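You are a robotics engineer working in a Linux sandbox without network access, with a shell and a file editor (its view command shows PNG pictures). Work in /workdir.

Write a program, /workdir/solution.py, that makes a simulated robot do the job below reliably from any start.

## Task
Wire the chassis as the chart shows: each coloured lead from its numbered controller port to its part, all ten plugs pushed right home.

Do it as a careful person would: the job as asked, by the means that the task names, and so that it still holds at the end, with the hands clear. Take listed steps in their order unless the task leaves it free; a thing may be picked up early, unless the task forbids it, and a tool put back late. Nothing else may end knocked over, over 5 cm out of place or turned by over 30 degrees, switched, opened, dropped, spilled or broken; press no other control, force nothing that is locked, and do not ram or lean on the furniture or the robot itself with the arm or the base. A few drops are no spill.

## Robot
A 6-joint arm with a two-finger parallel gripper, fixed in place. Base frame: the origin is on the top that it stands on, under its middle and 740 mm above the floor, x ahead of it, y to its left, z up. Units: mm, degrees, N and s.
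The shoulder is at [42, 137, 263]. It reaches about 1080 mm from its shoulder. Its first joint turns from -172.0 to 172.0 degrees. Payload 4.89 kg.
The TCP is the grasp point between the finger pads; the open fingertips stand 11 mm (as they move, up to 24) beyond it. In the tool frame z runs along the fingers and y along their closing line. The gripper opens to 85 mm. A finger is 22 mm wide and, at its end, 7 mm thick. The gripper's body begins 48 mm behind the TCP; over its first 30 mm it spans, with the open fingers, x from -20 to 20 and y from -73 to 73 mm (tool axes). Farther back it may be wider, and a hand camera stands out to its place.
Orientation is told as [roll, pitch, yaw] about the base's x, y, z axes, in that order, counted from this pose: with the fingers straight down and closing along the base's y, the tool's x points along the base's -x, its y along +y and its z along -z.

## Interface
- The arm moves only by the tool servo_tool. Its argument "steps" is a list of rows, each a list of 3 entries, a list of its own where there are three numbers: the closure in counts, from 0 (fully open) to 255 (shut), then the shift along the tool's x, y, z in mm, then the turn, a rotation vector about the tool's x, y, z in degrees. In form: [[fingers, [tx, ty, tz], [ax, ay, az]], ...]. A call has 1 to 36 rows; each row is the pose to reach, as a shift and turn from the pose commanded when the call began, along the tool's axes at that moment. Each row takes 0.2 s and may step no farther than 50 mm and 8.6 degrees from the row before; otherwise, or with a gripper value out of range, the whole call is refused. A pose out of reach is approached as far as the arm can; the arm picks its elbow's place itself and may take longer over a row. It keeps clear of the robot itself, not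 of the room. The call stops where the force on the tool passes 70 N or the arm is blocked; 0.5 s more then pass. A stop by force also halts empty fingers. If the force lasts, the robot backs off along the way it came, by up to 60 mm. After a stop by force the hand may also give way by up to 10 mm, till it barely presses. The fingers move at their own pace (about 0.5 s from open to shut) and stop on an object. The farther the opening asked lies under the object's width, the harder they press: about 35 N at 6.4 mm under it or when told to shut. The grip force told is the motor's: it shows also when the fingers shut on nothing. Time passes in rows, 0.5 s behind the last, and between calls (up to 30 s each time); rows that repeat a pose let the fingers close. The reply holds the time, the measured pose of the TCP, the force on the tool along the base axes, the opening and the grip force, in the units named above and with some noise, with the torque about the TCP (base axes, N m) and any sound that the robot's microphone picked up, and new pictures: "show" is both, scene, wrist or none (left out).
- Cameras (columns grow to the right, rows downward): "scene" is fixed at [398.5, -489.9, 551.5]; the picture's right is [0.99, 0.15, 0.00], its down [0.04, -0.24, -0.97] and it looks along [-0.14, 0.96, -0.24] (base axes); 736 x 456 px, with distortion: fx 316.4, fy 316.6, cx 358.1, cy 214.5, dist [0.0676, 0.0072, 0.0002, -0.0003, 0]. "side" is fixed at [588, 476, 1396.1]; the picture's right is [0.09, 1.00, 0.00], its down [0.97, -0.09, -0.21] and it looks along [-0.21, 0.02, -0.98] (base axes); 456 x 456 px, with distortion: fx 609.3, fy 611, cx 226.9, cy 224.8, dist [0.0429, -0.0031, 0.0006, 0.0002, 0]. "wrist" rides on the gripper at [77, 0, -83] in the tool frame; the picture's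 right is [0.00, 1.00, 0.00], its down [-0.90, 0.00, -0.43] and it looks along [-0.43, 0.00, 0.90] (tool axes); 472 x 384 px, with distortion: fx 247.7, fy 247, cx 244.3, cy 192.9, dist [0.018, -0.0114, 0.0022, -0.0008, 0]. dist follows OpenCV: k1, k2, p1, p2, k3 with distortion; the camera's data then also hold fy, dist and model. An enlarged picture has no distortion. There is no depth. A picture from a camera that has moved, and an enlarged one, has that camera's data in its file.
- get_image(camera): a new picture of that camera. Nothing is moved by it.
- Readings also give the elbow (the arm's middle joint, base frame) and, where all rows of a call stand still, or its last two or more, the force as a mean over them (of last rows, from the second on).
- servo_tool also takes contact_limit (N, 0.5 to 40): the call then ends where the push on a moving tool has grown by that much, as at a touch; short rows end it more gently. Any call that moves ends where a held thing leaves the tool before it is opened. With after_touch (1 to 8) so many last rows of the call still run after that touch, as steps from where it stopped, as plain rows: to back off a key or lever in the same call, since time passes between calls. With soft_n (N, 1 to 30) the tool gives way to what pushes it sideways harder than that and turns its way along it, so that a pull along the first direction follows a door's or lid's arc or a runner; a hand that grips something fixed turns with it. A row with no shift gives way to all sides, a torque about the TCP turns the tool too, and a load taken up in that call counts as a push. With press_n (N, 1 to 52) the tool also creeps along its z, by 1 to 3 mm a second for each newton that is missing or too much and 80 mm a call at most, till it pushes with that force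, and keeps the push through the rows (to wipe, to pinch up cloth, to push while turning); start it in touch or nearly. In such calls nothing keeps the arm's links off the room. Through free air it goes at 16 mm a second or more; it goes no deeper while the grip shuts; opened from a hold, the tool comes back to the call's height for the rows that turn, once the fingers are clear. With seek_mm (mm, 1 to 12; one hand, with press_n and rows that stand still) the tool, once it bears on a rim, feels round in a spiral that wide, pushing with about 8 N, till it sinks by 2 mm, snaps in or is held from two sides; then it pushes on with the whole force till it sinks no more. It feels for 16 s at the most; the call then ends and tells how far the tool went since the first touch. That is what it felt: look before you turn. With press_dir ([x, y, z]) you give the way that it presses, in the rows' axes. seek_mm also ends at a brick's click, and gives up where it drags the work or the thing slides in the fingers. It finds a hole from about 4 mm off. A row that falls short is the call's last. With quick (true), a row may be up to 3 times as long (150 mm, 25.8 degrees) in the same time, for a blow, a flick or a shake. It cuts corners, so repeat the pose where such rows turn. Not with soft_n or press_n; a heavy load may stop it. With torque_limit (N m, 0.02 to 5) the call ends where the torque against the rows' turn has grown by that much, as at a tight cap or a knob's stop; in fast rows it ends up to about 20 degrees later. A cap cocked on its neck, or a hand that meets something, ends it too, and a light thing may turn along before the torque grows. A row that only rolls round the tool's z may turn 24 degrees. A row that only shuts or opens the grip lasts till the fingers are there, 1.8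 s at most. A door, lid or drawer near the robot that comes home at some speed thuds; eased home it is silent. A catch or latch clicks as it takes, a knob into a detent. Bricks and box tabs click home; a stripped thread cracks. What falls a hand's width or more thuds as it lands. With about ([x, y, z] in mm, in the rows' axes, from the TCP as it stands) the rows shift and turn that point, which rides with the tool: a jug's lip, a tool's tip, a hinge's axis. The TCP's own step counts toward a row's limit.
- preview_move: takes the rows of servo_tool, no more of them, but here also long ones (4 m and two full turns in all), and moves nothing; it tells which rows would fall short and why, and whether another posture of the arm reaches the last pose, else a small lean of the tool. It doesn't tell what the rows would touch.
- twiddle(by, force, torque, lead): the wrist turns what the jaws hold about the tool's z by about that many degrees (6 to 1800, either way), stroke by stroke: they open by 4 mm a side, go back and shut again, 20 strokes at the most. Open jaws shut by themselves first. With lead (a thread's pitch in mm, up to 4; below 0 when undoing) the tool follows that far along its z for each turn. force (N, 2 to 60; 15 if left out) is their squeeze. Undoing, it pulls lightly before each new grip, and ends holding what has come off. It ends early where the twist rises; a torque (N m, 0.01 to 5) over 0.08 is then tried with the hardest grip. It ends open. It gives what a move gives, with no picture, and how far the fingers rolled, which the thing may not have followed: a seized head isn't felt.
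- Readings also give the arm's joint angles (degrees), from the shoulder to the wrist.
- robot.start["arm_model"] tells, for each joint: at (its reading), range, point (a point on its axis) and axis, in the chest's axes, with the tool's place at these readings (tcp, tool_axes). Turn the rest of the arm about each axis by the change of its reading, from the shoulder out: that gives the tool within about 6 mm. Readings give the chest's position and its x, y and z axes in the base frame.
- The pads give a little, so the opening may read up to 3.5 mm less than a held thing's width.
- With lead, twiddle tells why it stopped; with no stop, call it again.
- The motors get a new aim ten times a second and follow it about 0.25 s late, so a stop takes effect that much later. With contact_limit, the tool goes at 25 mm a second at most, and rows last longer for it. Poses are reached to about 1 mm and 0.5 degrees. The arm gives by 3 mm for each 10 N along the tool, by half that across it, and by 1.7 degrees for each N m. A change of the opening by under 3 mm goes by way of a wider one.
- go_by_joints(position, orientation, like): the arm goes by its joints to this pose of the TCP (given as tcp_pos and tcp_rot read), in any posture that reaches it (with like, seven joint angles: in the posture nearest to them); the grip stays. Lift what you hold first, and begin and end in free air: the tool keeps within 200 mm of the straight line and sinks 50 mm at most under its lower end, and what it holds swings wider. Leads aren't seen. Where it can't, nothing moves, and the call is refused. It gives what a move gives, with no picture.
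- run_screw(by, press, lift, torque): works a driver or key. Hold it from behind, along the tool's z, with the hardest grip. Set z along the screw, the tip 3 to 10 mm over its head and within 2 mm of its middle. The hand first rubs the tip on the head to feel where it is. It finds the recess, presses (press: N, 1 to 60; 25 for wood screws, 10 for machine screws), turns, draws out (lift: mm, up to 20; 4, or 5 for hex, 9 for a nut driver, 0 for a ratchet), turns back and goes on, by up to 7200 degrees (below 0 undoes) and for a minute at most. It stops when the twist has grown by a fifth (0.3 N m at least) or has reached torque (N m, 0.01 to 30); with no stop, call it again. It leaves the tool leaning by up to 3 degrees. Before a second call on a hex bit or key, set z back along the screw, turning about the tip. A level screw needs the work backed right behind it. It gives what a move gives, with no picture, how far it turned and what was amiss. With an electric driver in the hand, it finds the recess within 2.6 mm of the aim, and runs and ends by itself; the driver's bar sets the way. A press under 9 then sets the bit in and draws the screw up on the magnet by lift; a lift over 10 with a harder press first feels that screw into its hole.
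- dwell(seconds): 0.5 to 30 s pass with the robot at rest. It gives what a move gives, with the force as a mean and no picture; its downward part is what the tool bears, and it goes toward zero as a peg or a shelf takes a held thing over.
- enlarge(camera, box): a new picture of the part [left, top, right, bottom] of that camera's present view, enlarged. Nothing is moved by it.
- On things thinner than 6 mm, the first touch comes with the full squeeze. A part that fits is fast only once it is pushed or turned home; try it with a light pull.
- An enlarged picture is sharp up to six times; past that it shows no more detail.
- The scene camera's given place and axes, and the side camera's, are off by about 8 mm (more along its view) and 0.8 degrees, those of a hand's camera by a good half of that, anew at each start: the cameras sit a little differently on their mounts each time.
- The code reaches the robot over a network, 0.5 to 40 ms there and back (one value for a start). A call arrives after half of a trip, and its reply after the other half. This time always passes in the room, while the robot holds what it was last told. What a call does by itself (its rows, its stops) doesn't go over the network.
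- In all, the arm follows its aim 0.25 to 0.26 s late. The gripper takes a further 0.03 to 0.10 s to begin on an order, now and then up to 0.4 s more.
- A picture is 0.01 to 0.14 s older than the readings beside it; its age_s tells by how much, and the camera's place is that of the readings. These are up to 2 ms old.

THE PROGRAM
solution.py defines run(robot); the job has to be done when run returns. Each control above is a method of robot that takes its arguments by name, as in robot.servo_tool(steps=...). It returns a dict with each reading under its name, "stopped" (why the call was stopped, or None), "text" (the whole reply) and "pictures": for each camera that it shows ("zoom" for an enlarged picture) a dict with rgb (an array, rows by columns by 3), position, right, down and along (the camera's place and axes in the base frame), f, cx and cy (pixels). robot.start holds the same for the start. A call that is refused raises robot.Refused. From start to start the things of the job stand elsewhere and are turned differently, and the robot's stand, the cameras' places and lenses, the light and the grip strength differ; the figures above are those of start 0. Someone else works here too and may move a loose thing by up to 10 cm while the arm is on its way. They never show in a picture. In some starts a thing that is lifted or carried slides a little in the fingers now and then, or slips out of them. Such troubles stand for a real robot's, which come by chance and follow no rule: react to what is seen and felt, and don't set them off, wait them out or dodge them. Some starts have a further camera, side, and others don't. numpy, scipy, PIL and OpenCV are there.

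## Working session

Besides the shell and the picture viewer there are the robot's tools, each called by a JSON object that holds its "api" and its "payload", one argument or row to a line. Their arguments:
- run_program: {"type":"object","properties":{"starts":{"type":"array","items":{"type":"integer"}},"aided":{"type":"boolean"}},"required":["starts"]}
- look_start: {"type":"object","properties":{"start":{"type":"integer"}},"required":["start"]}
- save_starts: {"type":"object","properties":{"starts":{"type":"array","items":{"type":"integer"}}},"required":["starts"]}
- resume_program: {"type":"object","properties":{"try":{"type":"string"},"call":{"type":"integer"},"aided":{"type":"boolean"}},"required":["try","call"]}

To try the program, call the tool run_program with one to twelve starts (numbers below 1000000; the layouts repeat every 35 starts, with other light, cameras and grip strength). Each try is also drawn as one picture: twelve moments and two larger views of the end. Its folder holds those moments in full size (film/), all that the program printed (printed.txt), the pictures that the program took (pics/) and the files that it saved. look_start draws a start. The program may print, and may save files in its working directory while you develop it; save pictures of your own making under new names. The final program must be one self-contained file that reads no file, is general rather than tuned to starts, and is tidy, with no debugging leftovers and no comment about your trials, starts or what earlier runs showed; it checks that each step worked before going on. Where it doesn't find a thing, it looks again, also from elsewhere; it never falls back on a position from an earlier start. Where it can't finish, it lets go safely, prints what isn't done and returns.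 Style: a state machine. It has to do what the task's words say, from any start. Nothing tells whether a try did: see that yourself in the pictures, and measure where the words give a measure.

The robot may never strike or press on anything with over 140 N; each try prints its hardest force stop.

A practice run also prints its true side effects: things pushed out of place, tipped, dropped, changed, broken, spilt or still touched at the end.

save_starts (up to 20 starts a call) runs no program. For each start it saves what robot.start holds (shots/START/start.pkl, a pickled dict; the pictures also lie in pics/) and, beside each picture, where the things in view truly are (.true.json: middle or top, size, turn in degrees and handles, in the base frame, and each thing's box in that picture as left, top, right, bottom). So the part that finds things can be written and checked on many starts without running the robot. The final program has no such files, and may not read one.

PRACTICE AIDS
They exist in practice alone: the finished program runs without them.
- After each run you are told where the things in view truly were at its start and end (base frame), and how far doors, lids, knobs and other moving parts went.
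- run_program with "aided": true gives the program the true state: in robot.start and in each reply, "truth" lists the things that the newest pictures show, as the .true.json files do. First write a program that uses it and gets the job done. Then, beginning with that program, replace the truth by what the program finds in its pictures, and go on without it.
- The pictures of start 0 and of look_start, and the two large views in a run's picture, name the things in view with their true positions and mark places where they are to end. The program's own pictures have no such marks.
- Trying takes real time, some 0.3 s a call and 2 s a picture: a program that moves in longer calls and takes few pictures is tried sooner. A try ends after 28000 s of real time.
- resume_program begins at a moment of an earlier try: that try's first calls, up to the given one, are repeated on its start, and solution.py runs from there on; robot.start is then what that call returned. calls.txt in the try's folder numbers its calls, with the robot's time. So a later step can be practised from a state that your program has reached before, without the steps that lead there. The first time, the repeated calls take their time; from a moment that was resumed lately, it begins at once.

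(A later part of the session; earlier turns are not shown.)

```bash
cd /workdir && cat src/f_grasp.py
```

```text
# ------------------------------------------------------------------ taking hold of a plug

CLEAR_HEIGHT, CARRY_HEIGHT, CARRY_OUT, DRAG_HEIGHT = 135.0, 76.0, 135.0, 3.0
HAND_BOXES = [((-20, 20), (-66, 66), (-80, -48)), ((-40, 40), (-45, 45), (-150, -80)),
              ((55, 99), (-22, 22), (-110, -72))]
# Where the fingers may come down, along a plug and across it, to push a cable aside on their way to it.
ENTRIES = [(0, 0), (-12, 0), (12, 0), (-24, 0), (24, 0), (-36, 0), (36, 0), (50, 0)] + [
    (along, side * across) for along, across in ((0, 14), (0, 28), (0, 42), (-22, 22), (22, 22)) for side in (-1, 1)]
# A cable this far above a plug's middle can lie over it.
RAISED = 4.0
BY_CABLE, IN_SOCKET = ("by cable",), ("in socket",)


@dataclass(frozen=True)
class Hold:
    """How a plug sits in the hand: `lean` is the hand's lean toward the cable when the plug is
    level, `centre` the plug's in the tool frame. `flipped` has the camera on the tip's side."""
    flipped: bool
    lean: float
    centre: np.ndarray

    @staticmethod
    def planned(flipped, lean, back, rise):
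        """The hold with the fingertips' middle so far behind and above the plug's centre."""
        hold = Hold(flipped, lean, np.zeros(3))
        axes = hold.pose(np.zeros(3), 0.0).axes
        return replace(hold, centre=FINGER_REACH * UP - axes.T @ [back, 0.0, rise])

    def pose(self, centre, yaw, pitch=0.0, roll=0.0):
        """The hand's pose that puts the plug so."""
        side = -1 if self.flipped else 1
        pose = Pose(np.zeros(3), yaw - 180 * self.flipped, side * (self.lean + pitch), side * roll)
        return pose.shifted(centre - pose.place(self.centre))

    def yaw(self, pose):
        return pose.yaw + 180 * self.flipped


@dataclass(frozen=True)
class Grasp:
    """The fingers come down at the first pose of `way` and shut at its last. The shift `escape` then
    draws the plug out from under other cables; `free` tells that it may be carried on from there."""
    hold: Hold
    way: list
    opening: float
    escape: np.ndarray
    free: bool
    manner: tuple


def hand_is_clear(pose, opening, chassis, filled):
    """Whether the hand keeps off the bench, the chassis and the plugs that are in its sockets."""
    points = np.vstack([corners([np.linspace(*span, 4) for span in box]) for box in finger_boxes(opening) + HAND_BOXES])
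    points = chassis.local(pose.place(points))
    boxes = list(CHASSIS_BULK) + [((0, PLUG_LENGTH + RELIEF_LENGTH), SOCKETS[name][0] + np.array([-9, 9]),
                                   SOCKET_HEIGHT + np.array([-7, 7])) for name in filled]
    return points[:, 2].min() > 0.5 and not any(
        np.all((points > np.array(box)[:, 0] - 1.5) & (points < np.array(box)[:, 1] + 1.5), axis=1).any()
        for box in boxes)


def can_enter(way, opening, chassis, filled):
    return (way[0].at_height(CLEAR_HEIGHT).reachable()
            and all(pose.reachable() and hand_is_clear(pose, opening, chassis, filled) for pose in way))


def carry_way(hold, start, chassis, socket, kind, height=CARRY_HEIGHT):
    """From the bench up to a height, along the chassis over the other leads, and down before a socket."""
    _, along, up = chassis.local(start.place(hold.centre))
    goal, near = SOCKETS[socket][0], PLUG_LENGTH / 2 + TIP_LENGTH[kind]
    way = [start.shifted(max(height - up, 0) * UP)]
    if abs(goal - along) > 150:
        way.append(hold.pose(chassis.point(CARRY_OUT, goal + 70 * np.sign(along - goal), height), chassis.yaw))
    return way + [hold.pose(chassis.point(near + gap, goal, level), chassis.yaw)
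                  for gap, level in ((24, CARRY_HEIGHT), (14, SOCKET_HEIGHT + 2), (5, SOCKET_HEIGHT))]


def trails(plug, chassis, socket):
    """Whether this plug would be dragged along the bench when its lead's other end goes to a socket."""
    return np.linalg.norm(plug.centre - chassis.socket(socket)) > LEADS[plug.colour][1] + 60


def finger_frame(points, tips, tilt):
    """How far points lie behind the fingers' middle, beside it and up from their tips."""
    x, y, z = (points - tips).T
    sine, cosine = np.sin(np.radians(tilt)), np.cos(np.radians(tilt))
    return x * cosine - z * sine, np.abs(y), x * sine + z * cosine


def among_fingers(points, tips, tilt, opening, margin):
    """Which points lie in the fingers or between them."""
    behind, beside, up = finger_frame(points, tips, tilt)
    outer = opening / 2 + np.interp(up + margin, (7, 9, 36, 44), (PAD_THICKNESS, FINGER_THICKNESS, FINGER_THICKNESS, 24))
    return (up > -margin) & (np.abs(behind) < FINGER_HALF_WIDTH + margin + 1) & (beside < outer + margin)


def steps_to(end):
    return np.linspace(np.zeros(3), end, 2 + int(np.linalg.norm(end) / 8))


def entry_cost(near, tips, tilt, opening, entry):
    """What the fingers disturb on their way to a plug, and whether a raised cable gets between them."""
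    slide = [tips + entry * [0, 0, 1] + step for step in steps_to(entry * [1, 1, 0])]
    struck, pushed = [], []
    for points, margin in ((near.strands, CABLE_RADIUS), (near.lumps, 0.0)):
        met = [among_fingers(points, place, tilt, opening, margin) for place in [tips] + slide]
        struck.append(met[-1] | (met[0] & ~met[1]))
        pushed.append(np.array(met[1:]) & ~struck[-1])
    x, y, z = near.strands.T
    other = (z > RAISED) | ~near.own | (np.abs(y) > np.where(x > PLUG_LENGTH / 2, 5, 0))
    caught = np.sum(struck[0] & (z > RAISED) & ~(near.own & (x > PLUG_LENGTH / 2 + 9) & (np.abs(y) < 5)))
    cost = (0.06 * np.sum(struck[0] & other) + 0.25 * np.sum(pushed[0][:, other].any(axis=1))
            + 0.25 * struck[1].sum() + 0.04 * pushed[1].any(axis=0).sum() + 0.02 * np.linalg.norm(entry))
    return cost, caught > 1


def escapes(plug, near, chassis, tilt, anchor):
    """The level shifts that a held plug could make, in its own frame, as (cost, clear, shift).
    `clear` tells that no cable is in the way or lies over it afterwards."""
    tips, width = np.array([3.0, 0.0, -2.0]), PLUG_WIDTH[plug.kind]
    x, y, z = near.strands.T
    raised = near.strands[(z > RAISED) & ~(near.own & (x > PLUG_LENGTH / 2) & (np.abs(y) < 0.35 * x))]
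    nose = -PLUG_LENGTH / 2 - TIP_LENGTH[plug.kind]
    reach = None if anchor is None else max(np.linalg.norm(plug.centre - anchor), LEADS[plug.colour][1])

    def over(shift, margin):
        behind, beside, _ = finger_frame(raised, tips + shift, tilt)
        ahead = raised[:, 0] - shift[0]
        half = width / 2 + np.where(ahead > -FINGER_HALF_WIDTH, FINGER_THICKNESS - 3, 0)
        return np.sum((ahead > nose - margin) & (behind < FINGER_HALF_WIDTH + 2 * margin) & (beside < half + margin)) > 1

    found = []
    for shift in [np.zeros(3)] + [radius * heading(angle) for radius in (12, 24, 38, 54, 72) for angle in range(0, 360, 20)]:
        centre = plug.centre + turn(plug.yaw, 0, 0) @ shift
        out, before = chassis.local(centre)[0], chassis.local(plug.centre)[0]
        if out < min(before, 60) or out > max(before, 215) or (reach and np.linalg.norm(centre - anchor) > reach + 1):
            continue
        met = np.array([among_fingers(raised, tips + step, tilt, width, CABLE_RADIUS).sum() > 1 for step in steps_to(shift)])
        pushing = np.cumsum(met & (np.cumsum(~met) > 0)) > 0
        bumped = np.any([np.all(np.abs(near.lumps - step)[:, :2] < (22, 14), axis=1) for step in steps_to(shift)], axis=0)
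        cost = (0.02 * np.linalg.norm(shift) + 0.6 * pushing.sum() + 0.15 * met.sum() + min(0.01 * bumped.sum(), 1)
                + 2 * over(shift, 3) + 0.6 * over(shift, 8) + 0.3 * over(shift, 15)
                + 0.018 * max(np.linalg.norm((centre - ARM_ROOT)[:2]) - EASY_REACH, 0))
        found.append((cost, not (over(shift, 3) or pushing.any()), shift))
    return sorted(found, key=lambda each: each[0])


def hand_at(plug, lean, tips, flipped, yaw, roll):
    """The hand's pose with the fingertips' middle at `tips` in the plug's level frame, and its hold."""
    hold = Hold.planned(flipped, lean + plug.pitch, tips[0], tips[2] + abs(roll) / 5)
    pose = hold.pose(plug.centre, yaw, roll=roll)
    return pose, Hold(flipped, lean, hold.centre)


def plan_grasp(plug, yaws, clutter, chassis, filled, socket, anchor, failed):
    """The grasp that disturbs least, or None. `yaws` are the plug's yaw as it may be counted on its way
    to the socket, the best first; `anchor` is where its other end is plugged in, and `failed` counts
    the manners that have gone wrong."""
    level, near = turn(plug.yaw, 0, 0), clutter.seen_from(plug.centre, plug.yaw)
    raised = near.strands[near.strands[:, 2] > RAISED]
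    width = np.ptp((plug.pieces()[1] @ level)[:, 1])
    floor = max(chassis.bench - plug.centre[2], -PLUG_HEIGHT / 2 - 1.5)
    choices = []
    for lean in (15, 8, 25, 35, -8, -25):
        tilt = lean + plug.pitch
        stances = [stance for stance in itertools.product((False, True), yaws, (0, 13, -13))
                   if can_enter([hand_at(plug, lean, (3, 0, 2), *stance)[0]], width + 4, chassis, filled)]
        if not stances:
            continue
        ways_out = escapes(plug, near, chassis, tilt, anchor)
        for back, low, slack, (along, across) in itertools.product((1, 5), (1.8, 4.8), (7, 4), ENTRIES):
            tips = np.array([back, 0, floor + low + FINGER_HALF_WIDTH * abs(np.sin(np.radians(tilt)))])
            entry = np.array([along, across, PLUG_HEIGHT / 2 + 3.5 - floor - low if across else 0.0])
            cost, caught = entry_cost(near, tips, tilt, width + slack, entry)
            manner = (lean, low, along, across)
            cost += 3 * failed[manner] + 0.03 * abs(lean - 15) + 0.1 * back + 0.15 * low - 0.15 * slack
            # A cable that was pushed aside must be left the way the fingers came.
            leaning = not caught and among_fingers(raised, tips, tilt, width, 0).sum() > 1
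            usable = [way for way in ways_out
                      if not leaning or way[2] @ entry > 0.7 * np.linalg.norm(way[2]) * np.hypot(along, across)]
            onward = [way for way in usable if way[1] and lean > 0 and not caught]
            aside = [way for way in usable if np.linalg.norm(way[2]) > 30]
            for free, ways, extra in ((True, onward, 0), (False, aside, 3 + 2 * caught)):
                for flipped, yaw, roll in stances if ways else ():
                    total = cost + ways[0][0] + extra + 3 * yaws.index(yaw) * free + 0.1 * abs(roll)
                    total += 0.3 * flipped + 3 * failed[flipped]
                    choices.append((total, (lean, tips, flipped, yaw, roll), entry,
                                    (width + slack + abs(roll) / 5, level @ ways[0][2], free, manner)))

    for _, placing, entry, rest in sorted(choices, key=lambda choice: choice[0]):
        pose, hold = hand_at(plug, *placing)
        grasp = Grasp(hold, [pose.shifted(level @ entry), pose.shifted(entry[2] * UP), pose], *rest)
        out = pose.shifted(grasp.escape)
        if (can_enter(grasp.way + [out], grasp.opening, chassis, filled)
                and (not grasp.free or passable([out] + carry_way(hold, out, chassis, socket, plug.kind)))):
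            return grasp
    return None


def plan_pull(plug, clutter, chassis, filled):
    """A grasp of the plug's cable, by which the plug is drawn into the open; None if there is none."""
    cable = clutter.strands[clutter.own]
    relief = plug.pieces()[2].mean(axis=0)
    choices = []
    for point in cable[::4]:
        piece, far = cable[np.linalg.norm(cable - point, axis=1) < 9], np.linalg.norm(point - relief)
        if len(piece) < 10 or far < 25 or (point - relief) @ heading(plug.yaw) < 0.5 * far:
            continue
        x, y, _ = np.linalg.svd(piece - piece.mean(axis=0))[2][0]
        yaw = chassis.yaw + wrap(2 * (np.degrees(np.arctan2(y, x)) - chassis.yaw)) / 2
        near = clutter.seen_from(point, yaw)
        tips = max(chassis.bench + 0.7 - point[2], -8) * UP
        cost = (0.02 * far + 0.1 * among_fingers(near.strands[~near.own], tips, 0, 14, CABLE_RADIUS + 2).sum()
                + 0.25 * among_fingers(near.lumps, tips, 0, 14, 0).sum())
        choices += [(cost + abs(each + 60) / 500, Pose(point + tips + FINGER_REACH * UP, each)) for each in (yaw, yaw - 180)]
    for _, pose in sorted(choices, key=lambda each: each[0]):
        escape = 60 * heading(plug.yaw) * (heading(plug.yaw) @ chassis.out > 0) + 60 * chassis.out
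        escape *= min(75 / np.linalg.norm(escape), max(235 - chassis.local(pose.pos)[0], 0) / (escape @ chassis.out))
        if can_enter([pose, pose.shifted(escape)], 14, chassis, filled):
            return Grasp(Hold(False, 0, FINGER_REACH * UP), [pose], 14, escape, False, BY_CABLE)
    return None


# ------------------------------------------------------------------ the order of work

def overhang(socket, end, length):
    """Points (out, along) under the first half of a cable that loops from a socket to a place."""
    start = np.array([PLUG_LENGTH + RELIEF_LENGTH, SOCKETS[socket][0]])
    t = np.linspace(0, 1, 41)[:, None]
    loops = [start + (3 - 2 * t) * t * t * (end - start) + 3 * t * (1 - t) * [bulge, 0] for bulge in range(40, 300, 10)]
    loop = min(loops, key=lambda loop: abs(np.linalg.norm(np.diff(loop, axis=0), axis=1).sum() - length))
    return np.vstack([start - [20, 0], loop[:21]])


def next_socket(wiring, partners, loose, filled, chassis, tries):
    """Of the sockets in `loose` ({socket: its plug}), the one to fill first, so that over the whole
    order as few plugs as can be come to lie under wired leads or within their loops."""
    places = {name: chassis.local(plug.centre)[:2] for name, plug in loose.items()}
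    lifted = {name for name, plug in loose.items() if trails(plug, chassis, partners[name])}

    @lru_cache(maxsize=None)
    def hanging(name, closed):
        partner, length = partners[name], LEADS[wiring[name]][1]
        if closed or partner not in loose or partner in lifted:
            return overhang(name, np.array([PLUG_LENGTH + RELIEF_LENGTH, SOCKETS[partner][0]]), length)
        points = overhang(name, places[partner] + [PLUG_LENGTH / 2 + RELIEF_LENGTH, 0], length)
        return points[points[:, 0] < 150]

    @lru_cache(maxsize=None)
    def covered(name, *lead):
        points = hanging(*lead)
        apart = np.linalg.norm(points - places[name], axis=1)
        return np.max((1 + 3 * ramp(points[:, 0], 80, 45)) * ramp(apart, 42, 18))

    @lru_cache(maxsize=None)
    def penned(name, *lead):
        out, along = (hanging(*lead) - places[name]).T
        return np.max(ramp(np.abs(along), 35, 15) * ramp(out, -35, -10))

    def beside(name, other):
        """Whether a socket lies outside another lead's loop."""
        return (SOCKETS[other][0] > SOCKETS[name][0]) == (SOCKETS[partners[other]][0] > SOCKETS[name][0])

    def cost(name, done):
        partner, wired = partners[name], done | filled
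        leads = [(other, partners[other] in wired) for other in wired - {partner}]
        total = 0.15 * sum(not closed for _, closed in leads)
        if not (name in lifted and partner in done):
            total += sum(covered(name, *lead) + penned(name, *lead) * (0.3 + 1.5 * beside(name, lead[0]))
                         for lead in leads)
        if partner in loose and partner not in done:
            side = np.sign(SOCKETS[partner][0] - SOCKETS[name][0])
            total += 2.5 * ramp(side * (places[partner][1] - SOCKETS[name][0]), 0, -80)
            if partner in lifted:
                total += 2 * sum(max(penned(name, *lead), penned(partner, *lead)) for lead in leads)
        return total

    @lru_cache(maxsize=None)
    def rest(done):
        return min((cost(name, done) + rest(done | {name}) for name in loose if name not in done), default=0.0)

    return min(loose, key=lambda name: cost(name, frozenset()) + rest(frozenset({name})) + 1.5 * max(tries[name] - 2, 0))
```

```bash
cd /workdir && cat src/e_plugs.py
```

```text
# ------------------------------------------------------------------ seeing plugs

def ring(x, radius):
    return [(x, radius * np.cos(angle), radius * np.sin(angle)) for angle in np.arange(8) * np.pi / 4]


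@lru_cache(maxsize=None)
def plug_shape(kind):
    """The corners of a plug's convex pieces: tip, body, strain relief and the cable's beginning."""
    half = np.array([PLUG_LENGTH, PLUG_WIDTH[kind], PLUG_HEIGHT]) / 2
    body = np.vstack([corners(zip(-half + bevel, half - bevel)) for bevel in 1.1 * (1 - np.eye(3))])
    front, end, back = -half[0], -half[0] - TIP_LENGTH[kind], half[0] + RELIEF_LENGTH
    if kind == "flat":
        tip = corners([(end, front), (-6, 6), (-3.5, 3.5)])
    else:
        tip = np.array(ring(front, 2.75) + ring(end + 0.5, 2.5))
    return (tip, body, np.array(ring(half[0], 4.25) + ring(back, 2.8)),
            np.array(ring(back, CABLE_RADIUS) + ring(back + 8, CABLE_RADIUS)))


@dataclass(frozen=True)
class Plug:
    """`centre` is the middle of its body. Its cable leaves toward `yaw`; `pitch` raises its tip."""
    colour: str
    centre: np.ndarray
    yaw: float
    pitch: float = 0.0
    roll: float = 0.0

    @property
    def kind(self):
        return LEADS[self.colour][0]

    @property
    def axes(self):
        return Rotation.from_euler("ZYX", [self.yaw, self.pitch, self.roll], degrees=True).as_matrix()

    @property
    def on_side(self):
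        return self.kind == "flat" and abs(wrap(2 * self.roll)) > 90

    def pieces(self):
        axes = self.axes
        return [self.centre + piece @ axes.T for piece in plug_shape(self.kind)]

    def changed(self, by):
        """Shifted along its own heading, across it and up, then turned in yaw, pitch and roll."""
        shift = by[0] * heading(self.yaw) + by[1] * heading(self.yaw + 90) + by[2] * UP
        return Plug(self.colour, self.centre + shift, self.yaw + by[3], self.pitch + by[4], self.roll + by[5])


def seated(chassis, socket, colour, gap=0.0, skew=0.0):
    """A plug in this socket that stands so far off home, and is pulled so many degrees aside."""
    yaw = chassis.yaw + skew
    return Plug(colour, chassis.socket(socket) + (PLUG_LENGTH / 2 + gap) * heading(yaw), yaw)


def colour_shares(rgb):
    """For each lead's colour and for bare metal: how far each pixel has it, from 0 to 1."""
    red, green, blue = np.moveaxis(cv2.GaussianBlur(rgb.astype(np.float32), (0, 0), 0.6), 2, 0)

    def excess(a, b):
        return (a - b) / (a + b + 12)

    bench = (excess(green, red) > 0.12) & (green > blue)
    level = np.percentile(green[bench], 60) if bench.mean() > 0.03 else 110.0
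    shares = {"red": ramp(excess(red, green), 0.16, 0.30),
              "yellow": (ramp(excess(np.minimum(red, green), blue), 0.18, 0.36)
                         * ramp(excess(red, green), -0.09, -0.03)),
              "blue": ramp(excess(blue, green), 0.05, 0.14) * ramp(excess(blue, red), 0.15, 0.25)}
    shares["red"] *= 1 - shares["yellow"]
    plain = np.clip(1 - 2 * sum(shares.values()), 0, 1)
    grey = plain * ramp(excess(green, red), 0.17, 0.09)
    shares["black"] = np.maximum(grey * ramp(green / level, 0.95, 0.75), plain * ramp(green / level, 0.4, 0.25))
    shares["white"] = plain * ramp(np.minimum(red, blue) / level, 1.0, 1.35)
    shares["metal"] = np.maximum(grey * ramp(green / level, 0.7, 0.9), shares["white"])
    return shares


def disc(width):
    return cv2.getStructuringElement(cv2.MORPH_ELLIPSE, (int(width) | 1,) * 2)


def paint(image, pixels, value):
    """Fill the convex outline of these pixels."""
    outline = cv2.convexHull(np.round(pixels * 16).astype(np.int32))
    cv2.fillConvexPoly(image, outline, value, cv2.LINE_8, 4)


def sample(image, pixels, outside):
    """An image's values at these pixels."""
    columns, rows = np.moveaxis(np.round(pixels).astype(int), -1, 0)
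    inside = (rows >= 0) & (rows < image.shape[0]) & (columns >= 0) & (columns < image.shape[1])
    return np.where(inside, image[rows * inside, columns * inside], outside)


class Sight:
    """A view sorted into the leads' colours. The fingers, the chassis and the plugs that are `wired`
    count neither for nor against a loose plug."""

    def __init__(self, view, opening, chassis, wired=()):
        self.view = view
        self.shares = colour_shares(view.rgb)
        self.others = np.clip(sum(self.shares[colour] for colour in LEADS), 0, 1)
        self.known = ~self.cover([view.pose.place(corners(box)) for box in finger_boxes(opening)] + chassis.bulk())
        for plug in wired:
            foreign = (self.others - self.shares[plug.colour] > 0.5).astype(np.uint8)
            on_top = cv2.morphologyEx(foreign, cv2.MORPH_OPEN, disc(6 * self.scale(plug.centre))) > 0
            self.known &= on_top | ~self.cover([np.vstack(plug.pieces()[1:3])])

    def cover(self, bodies):
        """The pixels of these convex bodies, which are given by their corners."""
        covered = np.zeros(self.view.rgb.shape[:2], np.uint8)
        for body in bodies:
            points = (body + np.linspace(0, 1, 21)[:, None, None, None] * (body[:, None] - body)).reshape(-1, 3)
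            points = points[self.view.sees(points)]
            if len(points):
                paint(covered, self.view.project(points), 1)
        return cv2.dilate(covered, np.ones((5, 5))) > 0

    def scale(self, point):
        """Pixels to the millimetre at a point."""
        return self.view.focal[0] / np.maximum(self.view.depth(point), 60.0)

    def outline(self, plug, margin=0):
        """The picture's window round a plug, and in it 1 for its tip and 2 for its coloured pieces."""
        pieces = plug.pieces()
        pixels = self.view.project(np.vstack(pieces))
        low = np.maximum(np.floor(pixels.min(axis=0)).astype(int) - margin, 0)
        high = np.minimum(np.ceil(pixels.max(axis=0)).astype(int) + margin + 1, self.known.shape[::-1])
        if np.any(high <= low):
            return np.s_[:1, :1], np.zeros((1, 1), np.uint8)
        marks = np.zeros((high - low)[::-1], np.uint8)
        for index, part in enumerate(np.split(pixels - low, np.cumsum([len(piece) for piece in pieces[:-1]]))):
            paint(marks, part, min(index + 1, 2))
        return np.s_[low[1]:high[1], low[0]:high[0]], marks

    def support(self, plug):
        """The area in square millimetres that speaks for this plug, less what speaks against it."""
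        window, marks = self.outline(plug)
        known = self.known[window]
        body, tip = known & (marks == 2), known & (marks == 1)
        own, others = self.shares[plug.colour][window][body], self.others[window][body]
        total = np.sum(1.4 * own + 0.6 * others - 1) + 0.5 * np.sum(2 * self.shares["metal"][window][tip] - 1)
        return total / self.scale(plug.centre) ** 2

    def likeness(self, plug, least=250.0):
        """Near 1 where the plug's outline is filled with its colour and its surroundings are not;
        None if less than `least` square millimetres of it are in view."""
        margin = int(np.ceil(5 * self.scale(plug.centre)))
        window, marks = self.outline(plug, margin)
        known, own = self.known[window], self.shares[plug.colour][window]
        apart = cv2.distanceTransform((marks == 0).astype(np.uint8), cv2.DIST_L2, 3)
        inside, around = known & (marks == 2), known & (apart > 0.3 * margin) & (apart <= margin)
        if inside.sum() < least * self.scale(plug.centre) ** 2 or not around.any():
            return None
        return own[inside].mean() - own[around].mean()

    def thick_spots(self, colour, height):
        """Where something of this colour is as thick as a plug, as points at this height."""
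        solid = ((self.shares[colour] > 0.5) & self.known).astype(np.uint8)
        depth = cv2.GaussianBlur(cv2.distanceTransform(solid, cv2.DIST_L2, 5), (0, 0), self.view.focal[0] / 150)
        rows, columns = np.nonzero((depth > 1.5) & (depth >= ndimage.maximum_filter(depth, 5)))
        spots = []
        for index in np.argsort(-depth[rows, columns])[:80]:
            pixel = (columns[index], rows[index])
            if self.view.rays(pixel)[0, 2] > -0.3:
                continue
            point = self.view.on_plane(pixel, height * UP)[0]
            thickness = 2 * depth[pixel[::-1]] / self.scale(point)
            if 7 < thickness < 30 and all(np.linalg.norm(point - other) > 14 for other in spots):
                spots.append(point)
        return spots


def fit_plug(sights, plug, steps, doubt=lambda plug: 0.0):
    """Improve a plug's pose in the directions that have a step. Returns its score and the plug."""
    steps = np.array(steps, float)
    free = np.eye(6)[steps > 0] * steps

    def cost(values):
        trial = plug.changed(values @ free)
        return doubt(trial) - np.mean([sight.support(trial) for sight in sights])

    simplex = np.vstack([np.zeros(len(free)), np.eye(len(free))])
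    best = minimize(cost, simplex[0], method="Nelder-Mead",
                    options={"initial_simplex": simplex, "xatol": 0.08, "fatol": 1.5, "maxfev": 60 * len(free)})
    return -best.fun, plug.changed(best.x @ free)


def lying_plug(sights, colour, spot):
    """The level plug that best fits a thick spot, with its score."""
    trials = sorted((Plug(colour, spot, yaw) for yaw in range(-180, 180, 15)),
                    key=lambda plug: -sum(sight.support(plug) for sight in sights))
    starts = (trials[0], replace(trials[0], yaw=wrap(trials[0].yaw + 180)))
    return max((fit_plug(sights, plug, (4, 2, 0, 8, 0, 0)) for plug in starts), key=lambda fit: fit[0])


def find_plugs(sight, chassis, colour):
    """The loose plugs of a colour that one sight shows, as (likeness, plug)."""
    found = []
    for spot in sight.thick_spots(colour, chassis.bench + PLUG_HEIGHT / 2):
        out, along, _ = chassis.local(spot)
        if 12 < out < 280 and -520 < along < 540:
            plug = lying_plug([sight], colour, spot)[1]
            likeness = sight.likeness(plug)
            if likeness is not None and likeness > 0.45:
                glare = colour == "white" and np.linalg.norm((plug.centre - sight.view.place)[:2]) < 130
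                found.append((likeness - 0.35 * glare, plug))
    return found


def distinct(found):
    """The best of the (likeness, plug) at each place, the best first."""
    kept = []
    for likeness, plug in sorted(found, key=lambda each: -each[0]):
        if all(np.linalg.norm(plug.centre - other.centre) > 18 for _, other in kept):
            kept.append((likeness, plug))
    return kept


def measure_plug(sights, chassis, rough):
    """The whole pose of the plug that lies near a rough one, from several sights; None if it isn't there."""
    def doubt(plug):
        clearance = plug.pieces()[1][:, 2].min() - chassis.bench
        return (40 * max(-clearance - 0.3, 0) + 1.5 * min(abs(clearance), 15) + 0.3 * abs(plug.pitch)
                + 0.03 * abs(wrap(4 * plug.roll)))

    starts = []
    for height in chassis.bench + np.array([7.0, 12.0, 20.0, 32.0, 45.0, 58.0]):
        for sight in sights:
            starts += [spot for spot in sight.thick_spots(rough.colour, height)
                       if np.linalg.norm((spot - rough.centre)[:2]) < 22 + height - chassis.bench]
    if not starts:
        return None

    def filled(spot):
        return max(sum(sight.support(Plug(rough.colour, spot, yaw)) for sight in sights) for yaw in range(0, 180, 45))

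    plug = lying_plug(sights, rough.colour, max(starts, key=filled))[1]
    fits = [fit_plug(sights, replace(plug, centre=plug.centre + lift * UP, roll=roll), (2, 1, 2, 3, 6, 12), doubt)
            for roll, lift in ((0, 0), (-35, 2), (35, 2), (90, 1.5))]
    plug = max(fits, key=lambda fit: fit[0])[1]
    plug = fit_plug(sights, plug, (1, 0.6, 1, 2, 3, 8), doubt)[1]
    likeness = [value for value in (sight.likeness(plug) for sight in sights) if value is not None]
    return plug if len(likeness) >= 2 and np.mean(likeness) > 0.55 and min(likeness) > 0.3 else None


def measure_gap(sight, chassis, socket, colour):
    """How far a plug in this socket stands off home; None if the sight shows none there."""
    gaps, skews = np.arange(-3.0, 14.0, 0.2), (-7, -3.5, 0, 3.5, 7)
    plugs = [[seated(chassis, socket, colour, gap, skew) for gap in gaps] for skew in skews]
    support = ndimage.gaussian_filter1d([[sight.support(plug) for plug in row] for row in plugs], 2.5)
    row, column = np.unravel_index(support.argmax(), support.shape)
    return gaps[column] if (sight.likeness(plugs[row][column], 120.0) or 0.0) > 0.5 else None
```

```bash
cd /workdir && cat src/c_cam.py src/f_cables.py src/z_dev.py; cat tools/t; ls tools runs runs/017_start53 runs/017_start53/film
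```

```text
# ------------------------------------------------------------------ the camera

def axes_of(picture):
    return Rotation.from_matrix(np.array([picture["right"], picture["down"], picture["along"]]).T).as_matrix()


class Camera:
    """The wrist camera. `error` is how it sits off its given mount: a shift and a turn."""

    def __init__(self, robot, arm):
        self.robot, self.arm = robot, arm
        picture = robot.start["pictures"]["wrist"]
        self.given_axes = arm.pose.axes.T @ axes_of(picture)
        self.given_place = arm.pose.axes.T @ (picture["position"] - arm.pose.pos)
        self.lens = {key: value for key, value in picture.items() if key != "rgb"}
        self.height, self.width = picture["rgb"].shape[:2]
        self.set_error(np.zeros(6))

    def set_error(self, error):
        self.error = error
        self.place = self.given_place + self.given_axes @ error[:3]
        self.axes = self.given_axes @ Rotation.from_rotvec(error[3:], degrees=True).as_matrix()

    def look(self):
        return View(self, self.arm.pose, self.robot.get_image(camera="wrist")["pictures"]["wrist"])

    def look_at(self, point, zoom):
        """An enlarged picture round a point."""
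        size = np.array([self.width, self.height])
        half = size / zoom / 2
        middle = np.clip(View(self, self.arm.pose, self.lens).project(point), half, size - half)
        box = [int(round(side)) for side in (*(middle - half), *(middle + half))]
        return View(self, self.arm.pose, self.robot.enlarge(camera="wrist", box=box)["pictures"]["zoom"])

    def pose_to_see(self, point, place, yaw, below=18.0):
        """The pose that puts the camera at a place, with a point so many degrees below the
        picture's middle, where the fingers don't hide it."""
        sight, back = self.axes[:, 2], place - point
        tilt = np.degrees(np.arctan2(back @ heading(yaw), back[2]) - np.arctan2(-sight[0], sight[2])) + below
        pose = Pose(np.zeros(3), yaw, tilt)
        return pose.shifted(place - pose.place(self.place))


class View:
    """A picture and the pose of the hand that it was taken from."""

    def __init__(self, camera, pose, picture):
        self.camera, self.pose, self.rgb = camera, pose, picture.get("rgb")
        self.tool = pose.axes if self.rgb is None else axes_of(picture) @ camera.given_axes.T
        self.focal = np.array([picture["f"], picture.get("fy", picture["f"])])
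        self.middle = np.array([picture["cx"], picture["cy"]]) - 0.5
        self.dist = np.array(picture.get("dist", np.zeros(5)), float)

    @property
    def place(self):
        return self.pose.pos + self.tool @ self.camera.place

    @property
    def axes(self):
        return self.tool @ self.camera.axes

    def depth(self, points):
        return (points - self.place) @ self.axes[:, 2]

    def sees(self, points):
        """Which points lie within the lens' field, or a little beyond it."""
        local = (points - self.place) @ self.axes
        return np.abs(local[..., :2]).max(axis=-1) < 1.5 * local[..., 2]

    def project(self, points):
        local = (points - self.place) @ self.axes
        flat = np.clip(local[..., :2] / np.maximum(local[..., 2:], 1.0), -1.6, 1.6)
        x, y = flat[..., 0], flat[..., 1]
        k1, k2, p1, p2, k3 = self.dist
        r2 = x * x + y * y
        gain = 1 + r2 * (k1 + r2 * (k2 + r2 * k3))
        bent = np.stack([x * gain + 2 * p1 * x * y + p2 * (r2 + 2 * x * x),
                         y * gain + 2 * p2 * x * y + p1 * (r2 + 2 * y * y)], axis=-1)
        return bent * self.focal + self.middle

    def rays(self, pixels):
        flat = (np.asarray(pixels, float).reshape(-1, 1, 2) - self.middle) / self.focal
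        flat = cv2.undistortPoints(flat, np.eye(3), self.dist).reshape(-1, 2)
        return np.c_[flat, np.ones(len(flat))] @ self.axes.T

    def on_plane(self, pixels, point, normal=UP):
        rays = self.rays(pixels)
        return self.place + rays * ((point - self.place) @ normal / (rays @ normal))[:, None]


# ------------------------------------------------------------------ seeing cables

@dataclass(frozen=True)
class Clutter:
    """Points on the middle lines of the cables round a plug, which of them are on the plug's own
    lead, and points in other plugs."""
    strands: np.ndarray
    own: np.ndarray
    lumps: np.ndarray

    def seen_from(self, origin, yaw):
        """The same in a level frame."""
        axes = turn(yaw, 0, 0)
        return Clutter((self.strands - origin) @ axes, self.own, (self.lumps - origin) @ axes)


def middle_lines(share, scale):
    """The pixels on the middle lines of the cables in a colour's share. `scale` is pixels to the mm."""
    sigma = 1.2 * scale
    smooth = cv2.GaussianBlur(share, (0, 0), sigma)
    gy, gx = np.gradient(smooth)
    (gxy, gxx), gyy = np.gradient(gx), np.gradient(gy, axis=0)
    bend = (gxx + gyy - np.hypot(gxx - gyy, 2 * gxy)) / 2
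    across = np.arctan2(-2 * gxy, gyy - gxx) / 2
    slope = gx * np.cos(across) + gy * np.sin(across)
    return (smooth > 0.3) & (bend * sigma ** 2 < -0.11) & (np.abs(slope) < -0.6 * bend)


def trace_strands(sights, lines, blind, bench):
    """Lift each sight's middle lines into space, to the height at which the other sights agree.
    `blind` marks where a sight couldn't show such a line."""
    heights = bench + np.arange(CABLE_RADIUS - 0.75, 66, 0.75)
    gaps = [cv2.distanceTransform((~line).astype(np.uint8), cv2.DIST_L2, 5) for line in lines]
    strands = [np.zeros((0, 3))]
    for sight, line in zip(sights, lines):
        pixels = np.argwhere(line)[::2, ::-1]
        if not len(pixels):
            continue
        rays, place = sight.view.rays(pixels), sight.view.place
        points = place + rays[:, None] * ((heights - place[2]) / np.minimum(rays[:, 2:], -0.1))[..., None]
        misfit = np.zeros(points.shape[:2])
        for other, gap, unseen in zip(sights, gaps, blind):
            if other is not sight:
                at = other.view.project(points)
                hidden = sample(unseen, at, True) | ((sample(other.others, at, 0) > 0.5) & (heights < bench + 11))
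                apart = sample(gap, at, 99) / other.scale(points)
                misfit += np.minimum(apart, np.where(hidden, 1.2, 2.0)) ** 2 / (len(sights) - 1)
        flat = points[:, 0, :2]
        weights = np.exp(-0.5 * (cdist(flat, flat) / 3.0) ** 2)
        misfit = weights @ misfit / weights.sum(axis=1, keepdims=True)
        rows, best = np.arange(len(points)), (misfit + 0.004 * heights).argmin(axis=1)
        strands.append(points[rows, best][(misfit[rows, best] < 1.1) & (weights.sum(axis=1) > 3.5)])
    return np.vstack(strands)


def without_specks(points):
    """The points that join up into lengths of cable, thinned out to about one to the millimetre."""
    if not len(points):
        return points
    points = points[np.unique(np.round(points / 1.6), axis=0, return_index=True)[1]]
    count, labels = connected_components(cdist(points, points) < 3.5)
    lengths = np.array([np.linalg.norm(np.ptp(points[labels == label], axis=0)) for label in range(count)])
    return points[lengths[labels] > 9]


def find_clutter(sights, chassis, plug):
    """The cables and the other plugs round a plug."""
    side = np.arange(-90.0, 91.0, 3.0)
    grid = plug.centre * [1, 1, 0] + corners([side, side, chassis.bench + np.array([4.0, 8.0, 12.0])])
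    lines, blind, thick = ({colour: [] for colour in (*LEADS, "metal")} for _ in range(3))
    for sight in sights:
        scale = sight.scale(plug.centre)
        itself = np.zeros(sight.known.shape, np.uint8)
        window, marks = sight.outline(plug)
        itself[window] = marks > 0
        itself = cv2.dilate(itself, disc(4 * scale)) > 0
        for colour in thick:
            shown = sight.known & ~(itself & (colour in (plug.colour, "metal")))
            share = sight.shares[colour] * shown
            least = 4.5 if colour == "metal" else 8.0
            solid = cv2.morphologyEx((share > 0.5).astype(np.uint8), cv2.MORPH_OPEN, disc(least * scale))
            thick[colour].append(sample(solid, sight.view.project(grid), 0))
            lines[colour].append(middle_lines(share, scale) & (solid == 0))
            blind[colour].append(~shown | (solid > 0))

    strands = {}
    for colour in LEADS:
        points = trace_strands(sights, lines[colour], blind[colour], chassis.bench)
        local = (points - plug.centre) @ plug.axes
        tip, body = (np.all((local > piece.min(axis=0) - margin) & (local < piece.max(axis=0) + margin), axis=1)
                     for piece, margin in zip(plug_shape(plug.kind), (3.0 if colour == "white" else 1.0, 1.0)))
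        strands[colour] = without_specks(points[~tip & ~body])
    own = np.concatenate([np.full(len(points), colour == plug.colour) for colour, points in strands.items()])
    lumps = np.any([np.all(solid, axis=0) for solid in thick.values()], axis=0)
    return Clutter(np.vstack(list(strands.values())), own, grid[lumps])




# ---- development only: record every call, trace the states
import pickle as _pickle, time as _time, traceback as _tb
np.set_printoptions(precision=1, suppress=True, linewidth=170)
class _Recorder:
    def __init__(self, robot):
        self._r = robot; self.start = robot.start; self.Refused = robot.Refused; self.log = [('start', {}, self.slim(robot.start))]
        self.t0 = _time.time(); self.trace=[]
    def slim(self, r):
        r=dict(r)
        if 'pictures' in r:
            r['pictures']={k:dict(p,rgb=cv2.imencode('.png',p['rgb'])[1]) for k,p in r['pictures'].items()}
        return r
    def __getattr__(self, name):
        def call(**kw):
            r = getattr(self._r, name)(**kw)
            self.log.append((name, kw, self.slim(r))); return r
        return call
    def save(self):
        _pickle.dump(self.log, open('log.pkl', 'wb')); open('trace.txt','w').write('\n'.join(self.trace)+'\n')
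_print=print
def _traced(name):
    f=getattr(Job,name)
    def g(self,*a,**k):
        rb=self.arm.robot; k0=len(rb.log); t0=_time.process_time()
        nxt=f(self,*a,**k)
        line=f"{k0:4d} t={self.arm.reply['time']:.0f} {name}->{nxt.__name__ if nxt else None} cpu={_time.process_time()-t0:.0f}"
        p=self.plug
        if name in('survey','inspect') and p is not None:
            line+=f" {self.socket} {p.colour} {p.centre} y{p.yaw:.0f} p{p.pitch:.0f} r{p.roll:.0f}"
            T=[t for e in rb.log[-1:] for t in e[2].get('truth',[]) if t['name']==p.colour+' plug']
            if T and name=='inspect':
                t=min(T,key=lambda t:np.linalg.norm(t['centre']-p.centre)); line+=f" true {t['centre']} {wrap(t['yaw']-90):.0f} {t['tilt']}"
        if name=='inspect' and nxt.__name__=='take':
            G=self.grasp; line+=f" | flip={int(G.hold.flipped)} roll={G.way[-1].roll:.0f} {G.manner} open={G.opening:.0f} free={int(G.free)} esc={np.linalg.norm(G.escape):.0f}"
        if name=='take': line+=f" w={self.arm.width}"
        if name in('take','carry','insert','draw_out','tip_over','put_down','reseat'):
            for i,(n,kw,r) in enumerate(rb.log[k0:]):
                if r.get('stopped') or 'heard' in r.get('text',''):
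                    heard=[l[7:] for l in r['text'].split('\n') if l.startswith('heard')]
                    st=(r.get('stopped') or '').replace('stopped in row ','').replace('the force on the tool changed by as much as was asked','F').split(';')[0][:50]
                    line+=f" [{k0+i} {st} {' '.join(heard)} {np.array(r['tcp_pos'])}]"
        for n,kw,r in rb.log[k0:]:
            if 'leant' in r.get('text',''): line+=' LEANT'
        rb.trace.append(line); return nxt
    g.__name__=name; setattr(Job,name,g)
for _n in ('locate','read','survey','inspect','take','draw_out','tip_over','carry','insert','put_down','confirm','recover','check','reseat','finish'):
    if hasattr(Job,_n): _traced(_n)
_gap=Job.seat_gap
def _g(self,name):
    g=_gap(self,name); self.arm.robot.trace.append(f'     g{name}={g if g is None else round(g,1)}'); return g
Job.seat_gap=_g
_run=run
def run(robot):
    global print
    rb=_Recorder(robot)
    def print(*a): rb.trace.append('     !! '+' '.join(map(str,a)))
    try: _run(rb)
    except Exception: rb.trace.append(_tb.format_exc()); _print(_tb.format_exc()[-400:])
    finally:
        rb.save(); _print(sum('!!' in l for l in rb.trace)-1,'setbacks;',[l for l in rb.trace if '!!' in l][-1:],round(_time.time()-rb.t0),'s')
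#!/bin/bash
# only the attempts that were not plain successes
cd /workdir; python tools/tr.py "$@" | sed 's/flip=0 //;s/roll=0 //;s/free=1 //;s/esc=0 //;s/(15, 1.8, 0, 0) //;s/open=[0-9]* //;s/ g[A-Z0-9]*=-\?[01]\.[0-9]//g' | awk '/^==/{printf "\n%s: ",$2;next} / IN$/ && !/!!/{printf "%s ",$3;next} {printf "\n  %s\n  ",substr($0,1,230)}' | grep -v '^ *$'
runs:
002_start1
004_start0
005_start0
006_start0
007_start0
008_start0
008_start13
008_start32
009_start1
009_start15
009_start17
009_start22
009_start28
009_start4
009_start6
009_start8
010_start22
011_start0
011_start13
011_start22
012_start0
012_start1
012_start13
012_start17
012_start28
012_start4
013_start0
013_start1
013_start13
013_start17
013_start28
013_start30
014_start1
014_start13
014_start17
014_start28
015_start1
015_start13
015_start17
015_start28
016_start1
016_start13
016_start17
016_start2
016_start28
016_start5
017_start38
017_start42
017_start44
017_start45
017_start46
017_start47
017_start49
017_start50
017_start51
017_start53
017_start54
017_start55

runs/017_start53:
calls.txt
film
film.png
log.pkl
pics
printed.txt
solution.py
trace.txt

runs/017_start53/film:
00_0s.png
01_48s.png
02_103s.png
03_172s.png
04_287s.png
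05_469s.png
06_762s.png
07_991s.png
08_1220s.png
09_1427s.png
10_1755s.png
11_2115s.png

tools:
base.py
chart.py
chk.py
ed.py
feas.py
geo.py
insp.py
lib.py
mont.py
montage.py
order.py
replay.py
show.py
t
t1.py
t2.py
t3.py
tr.py
truth.py
```

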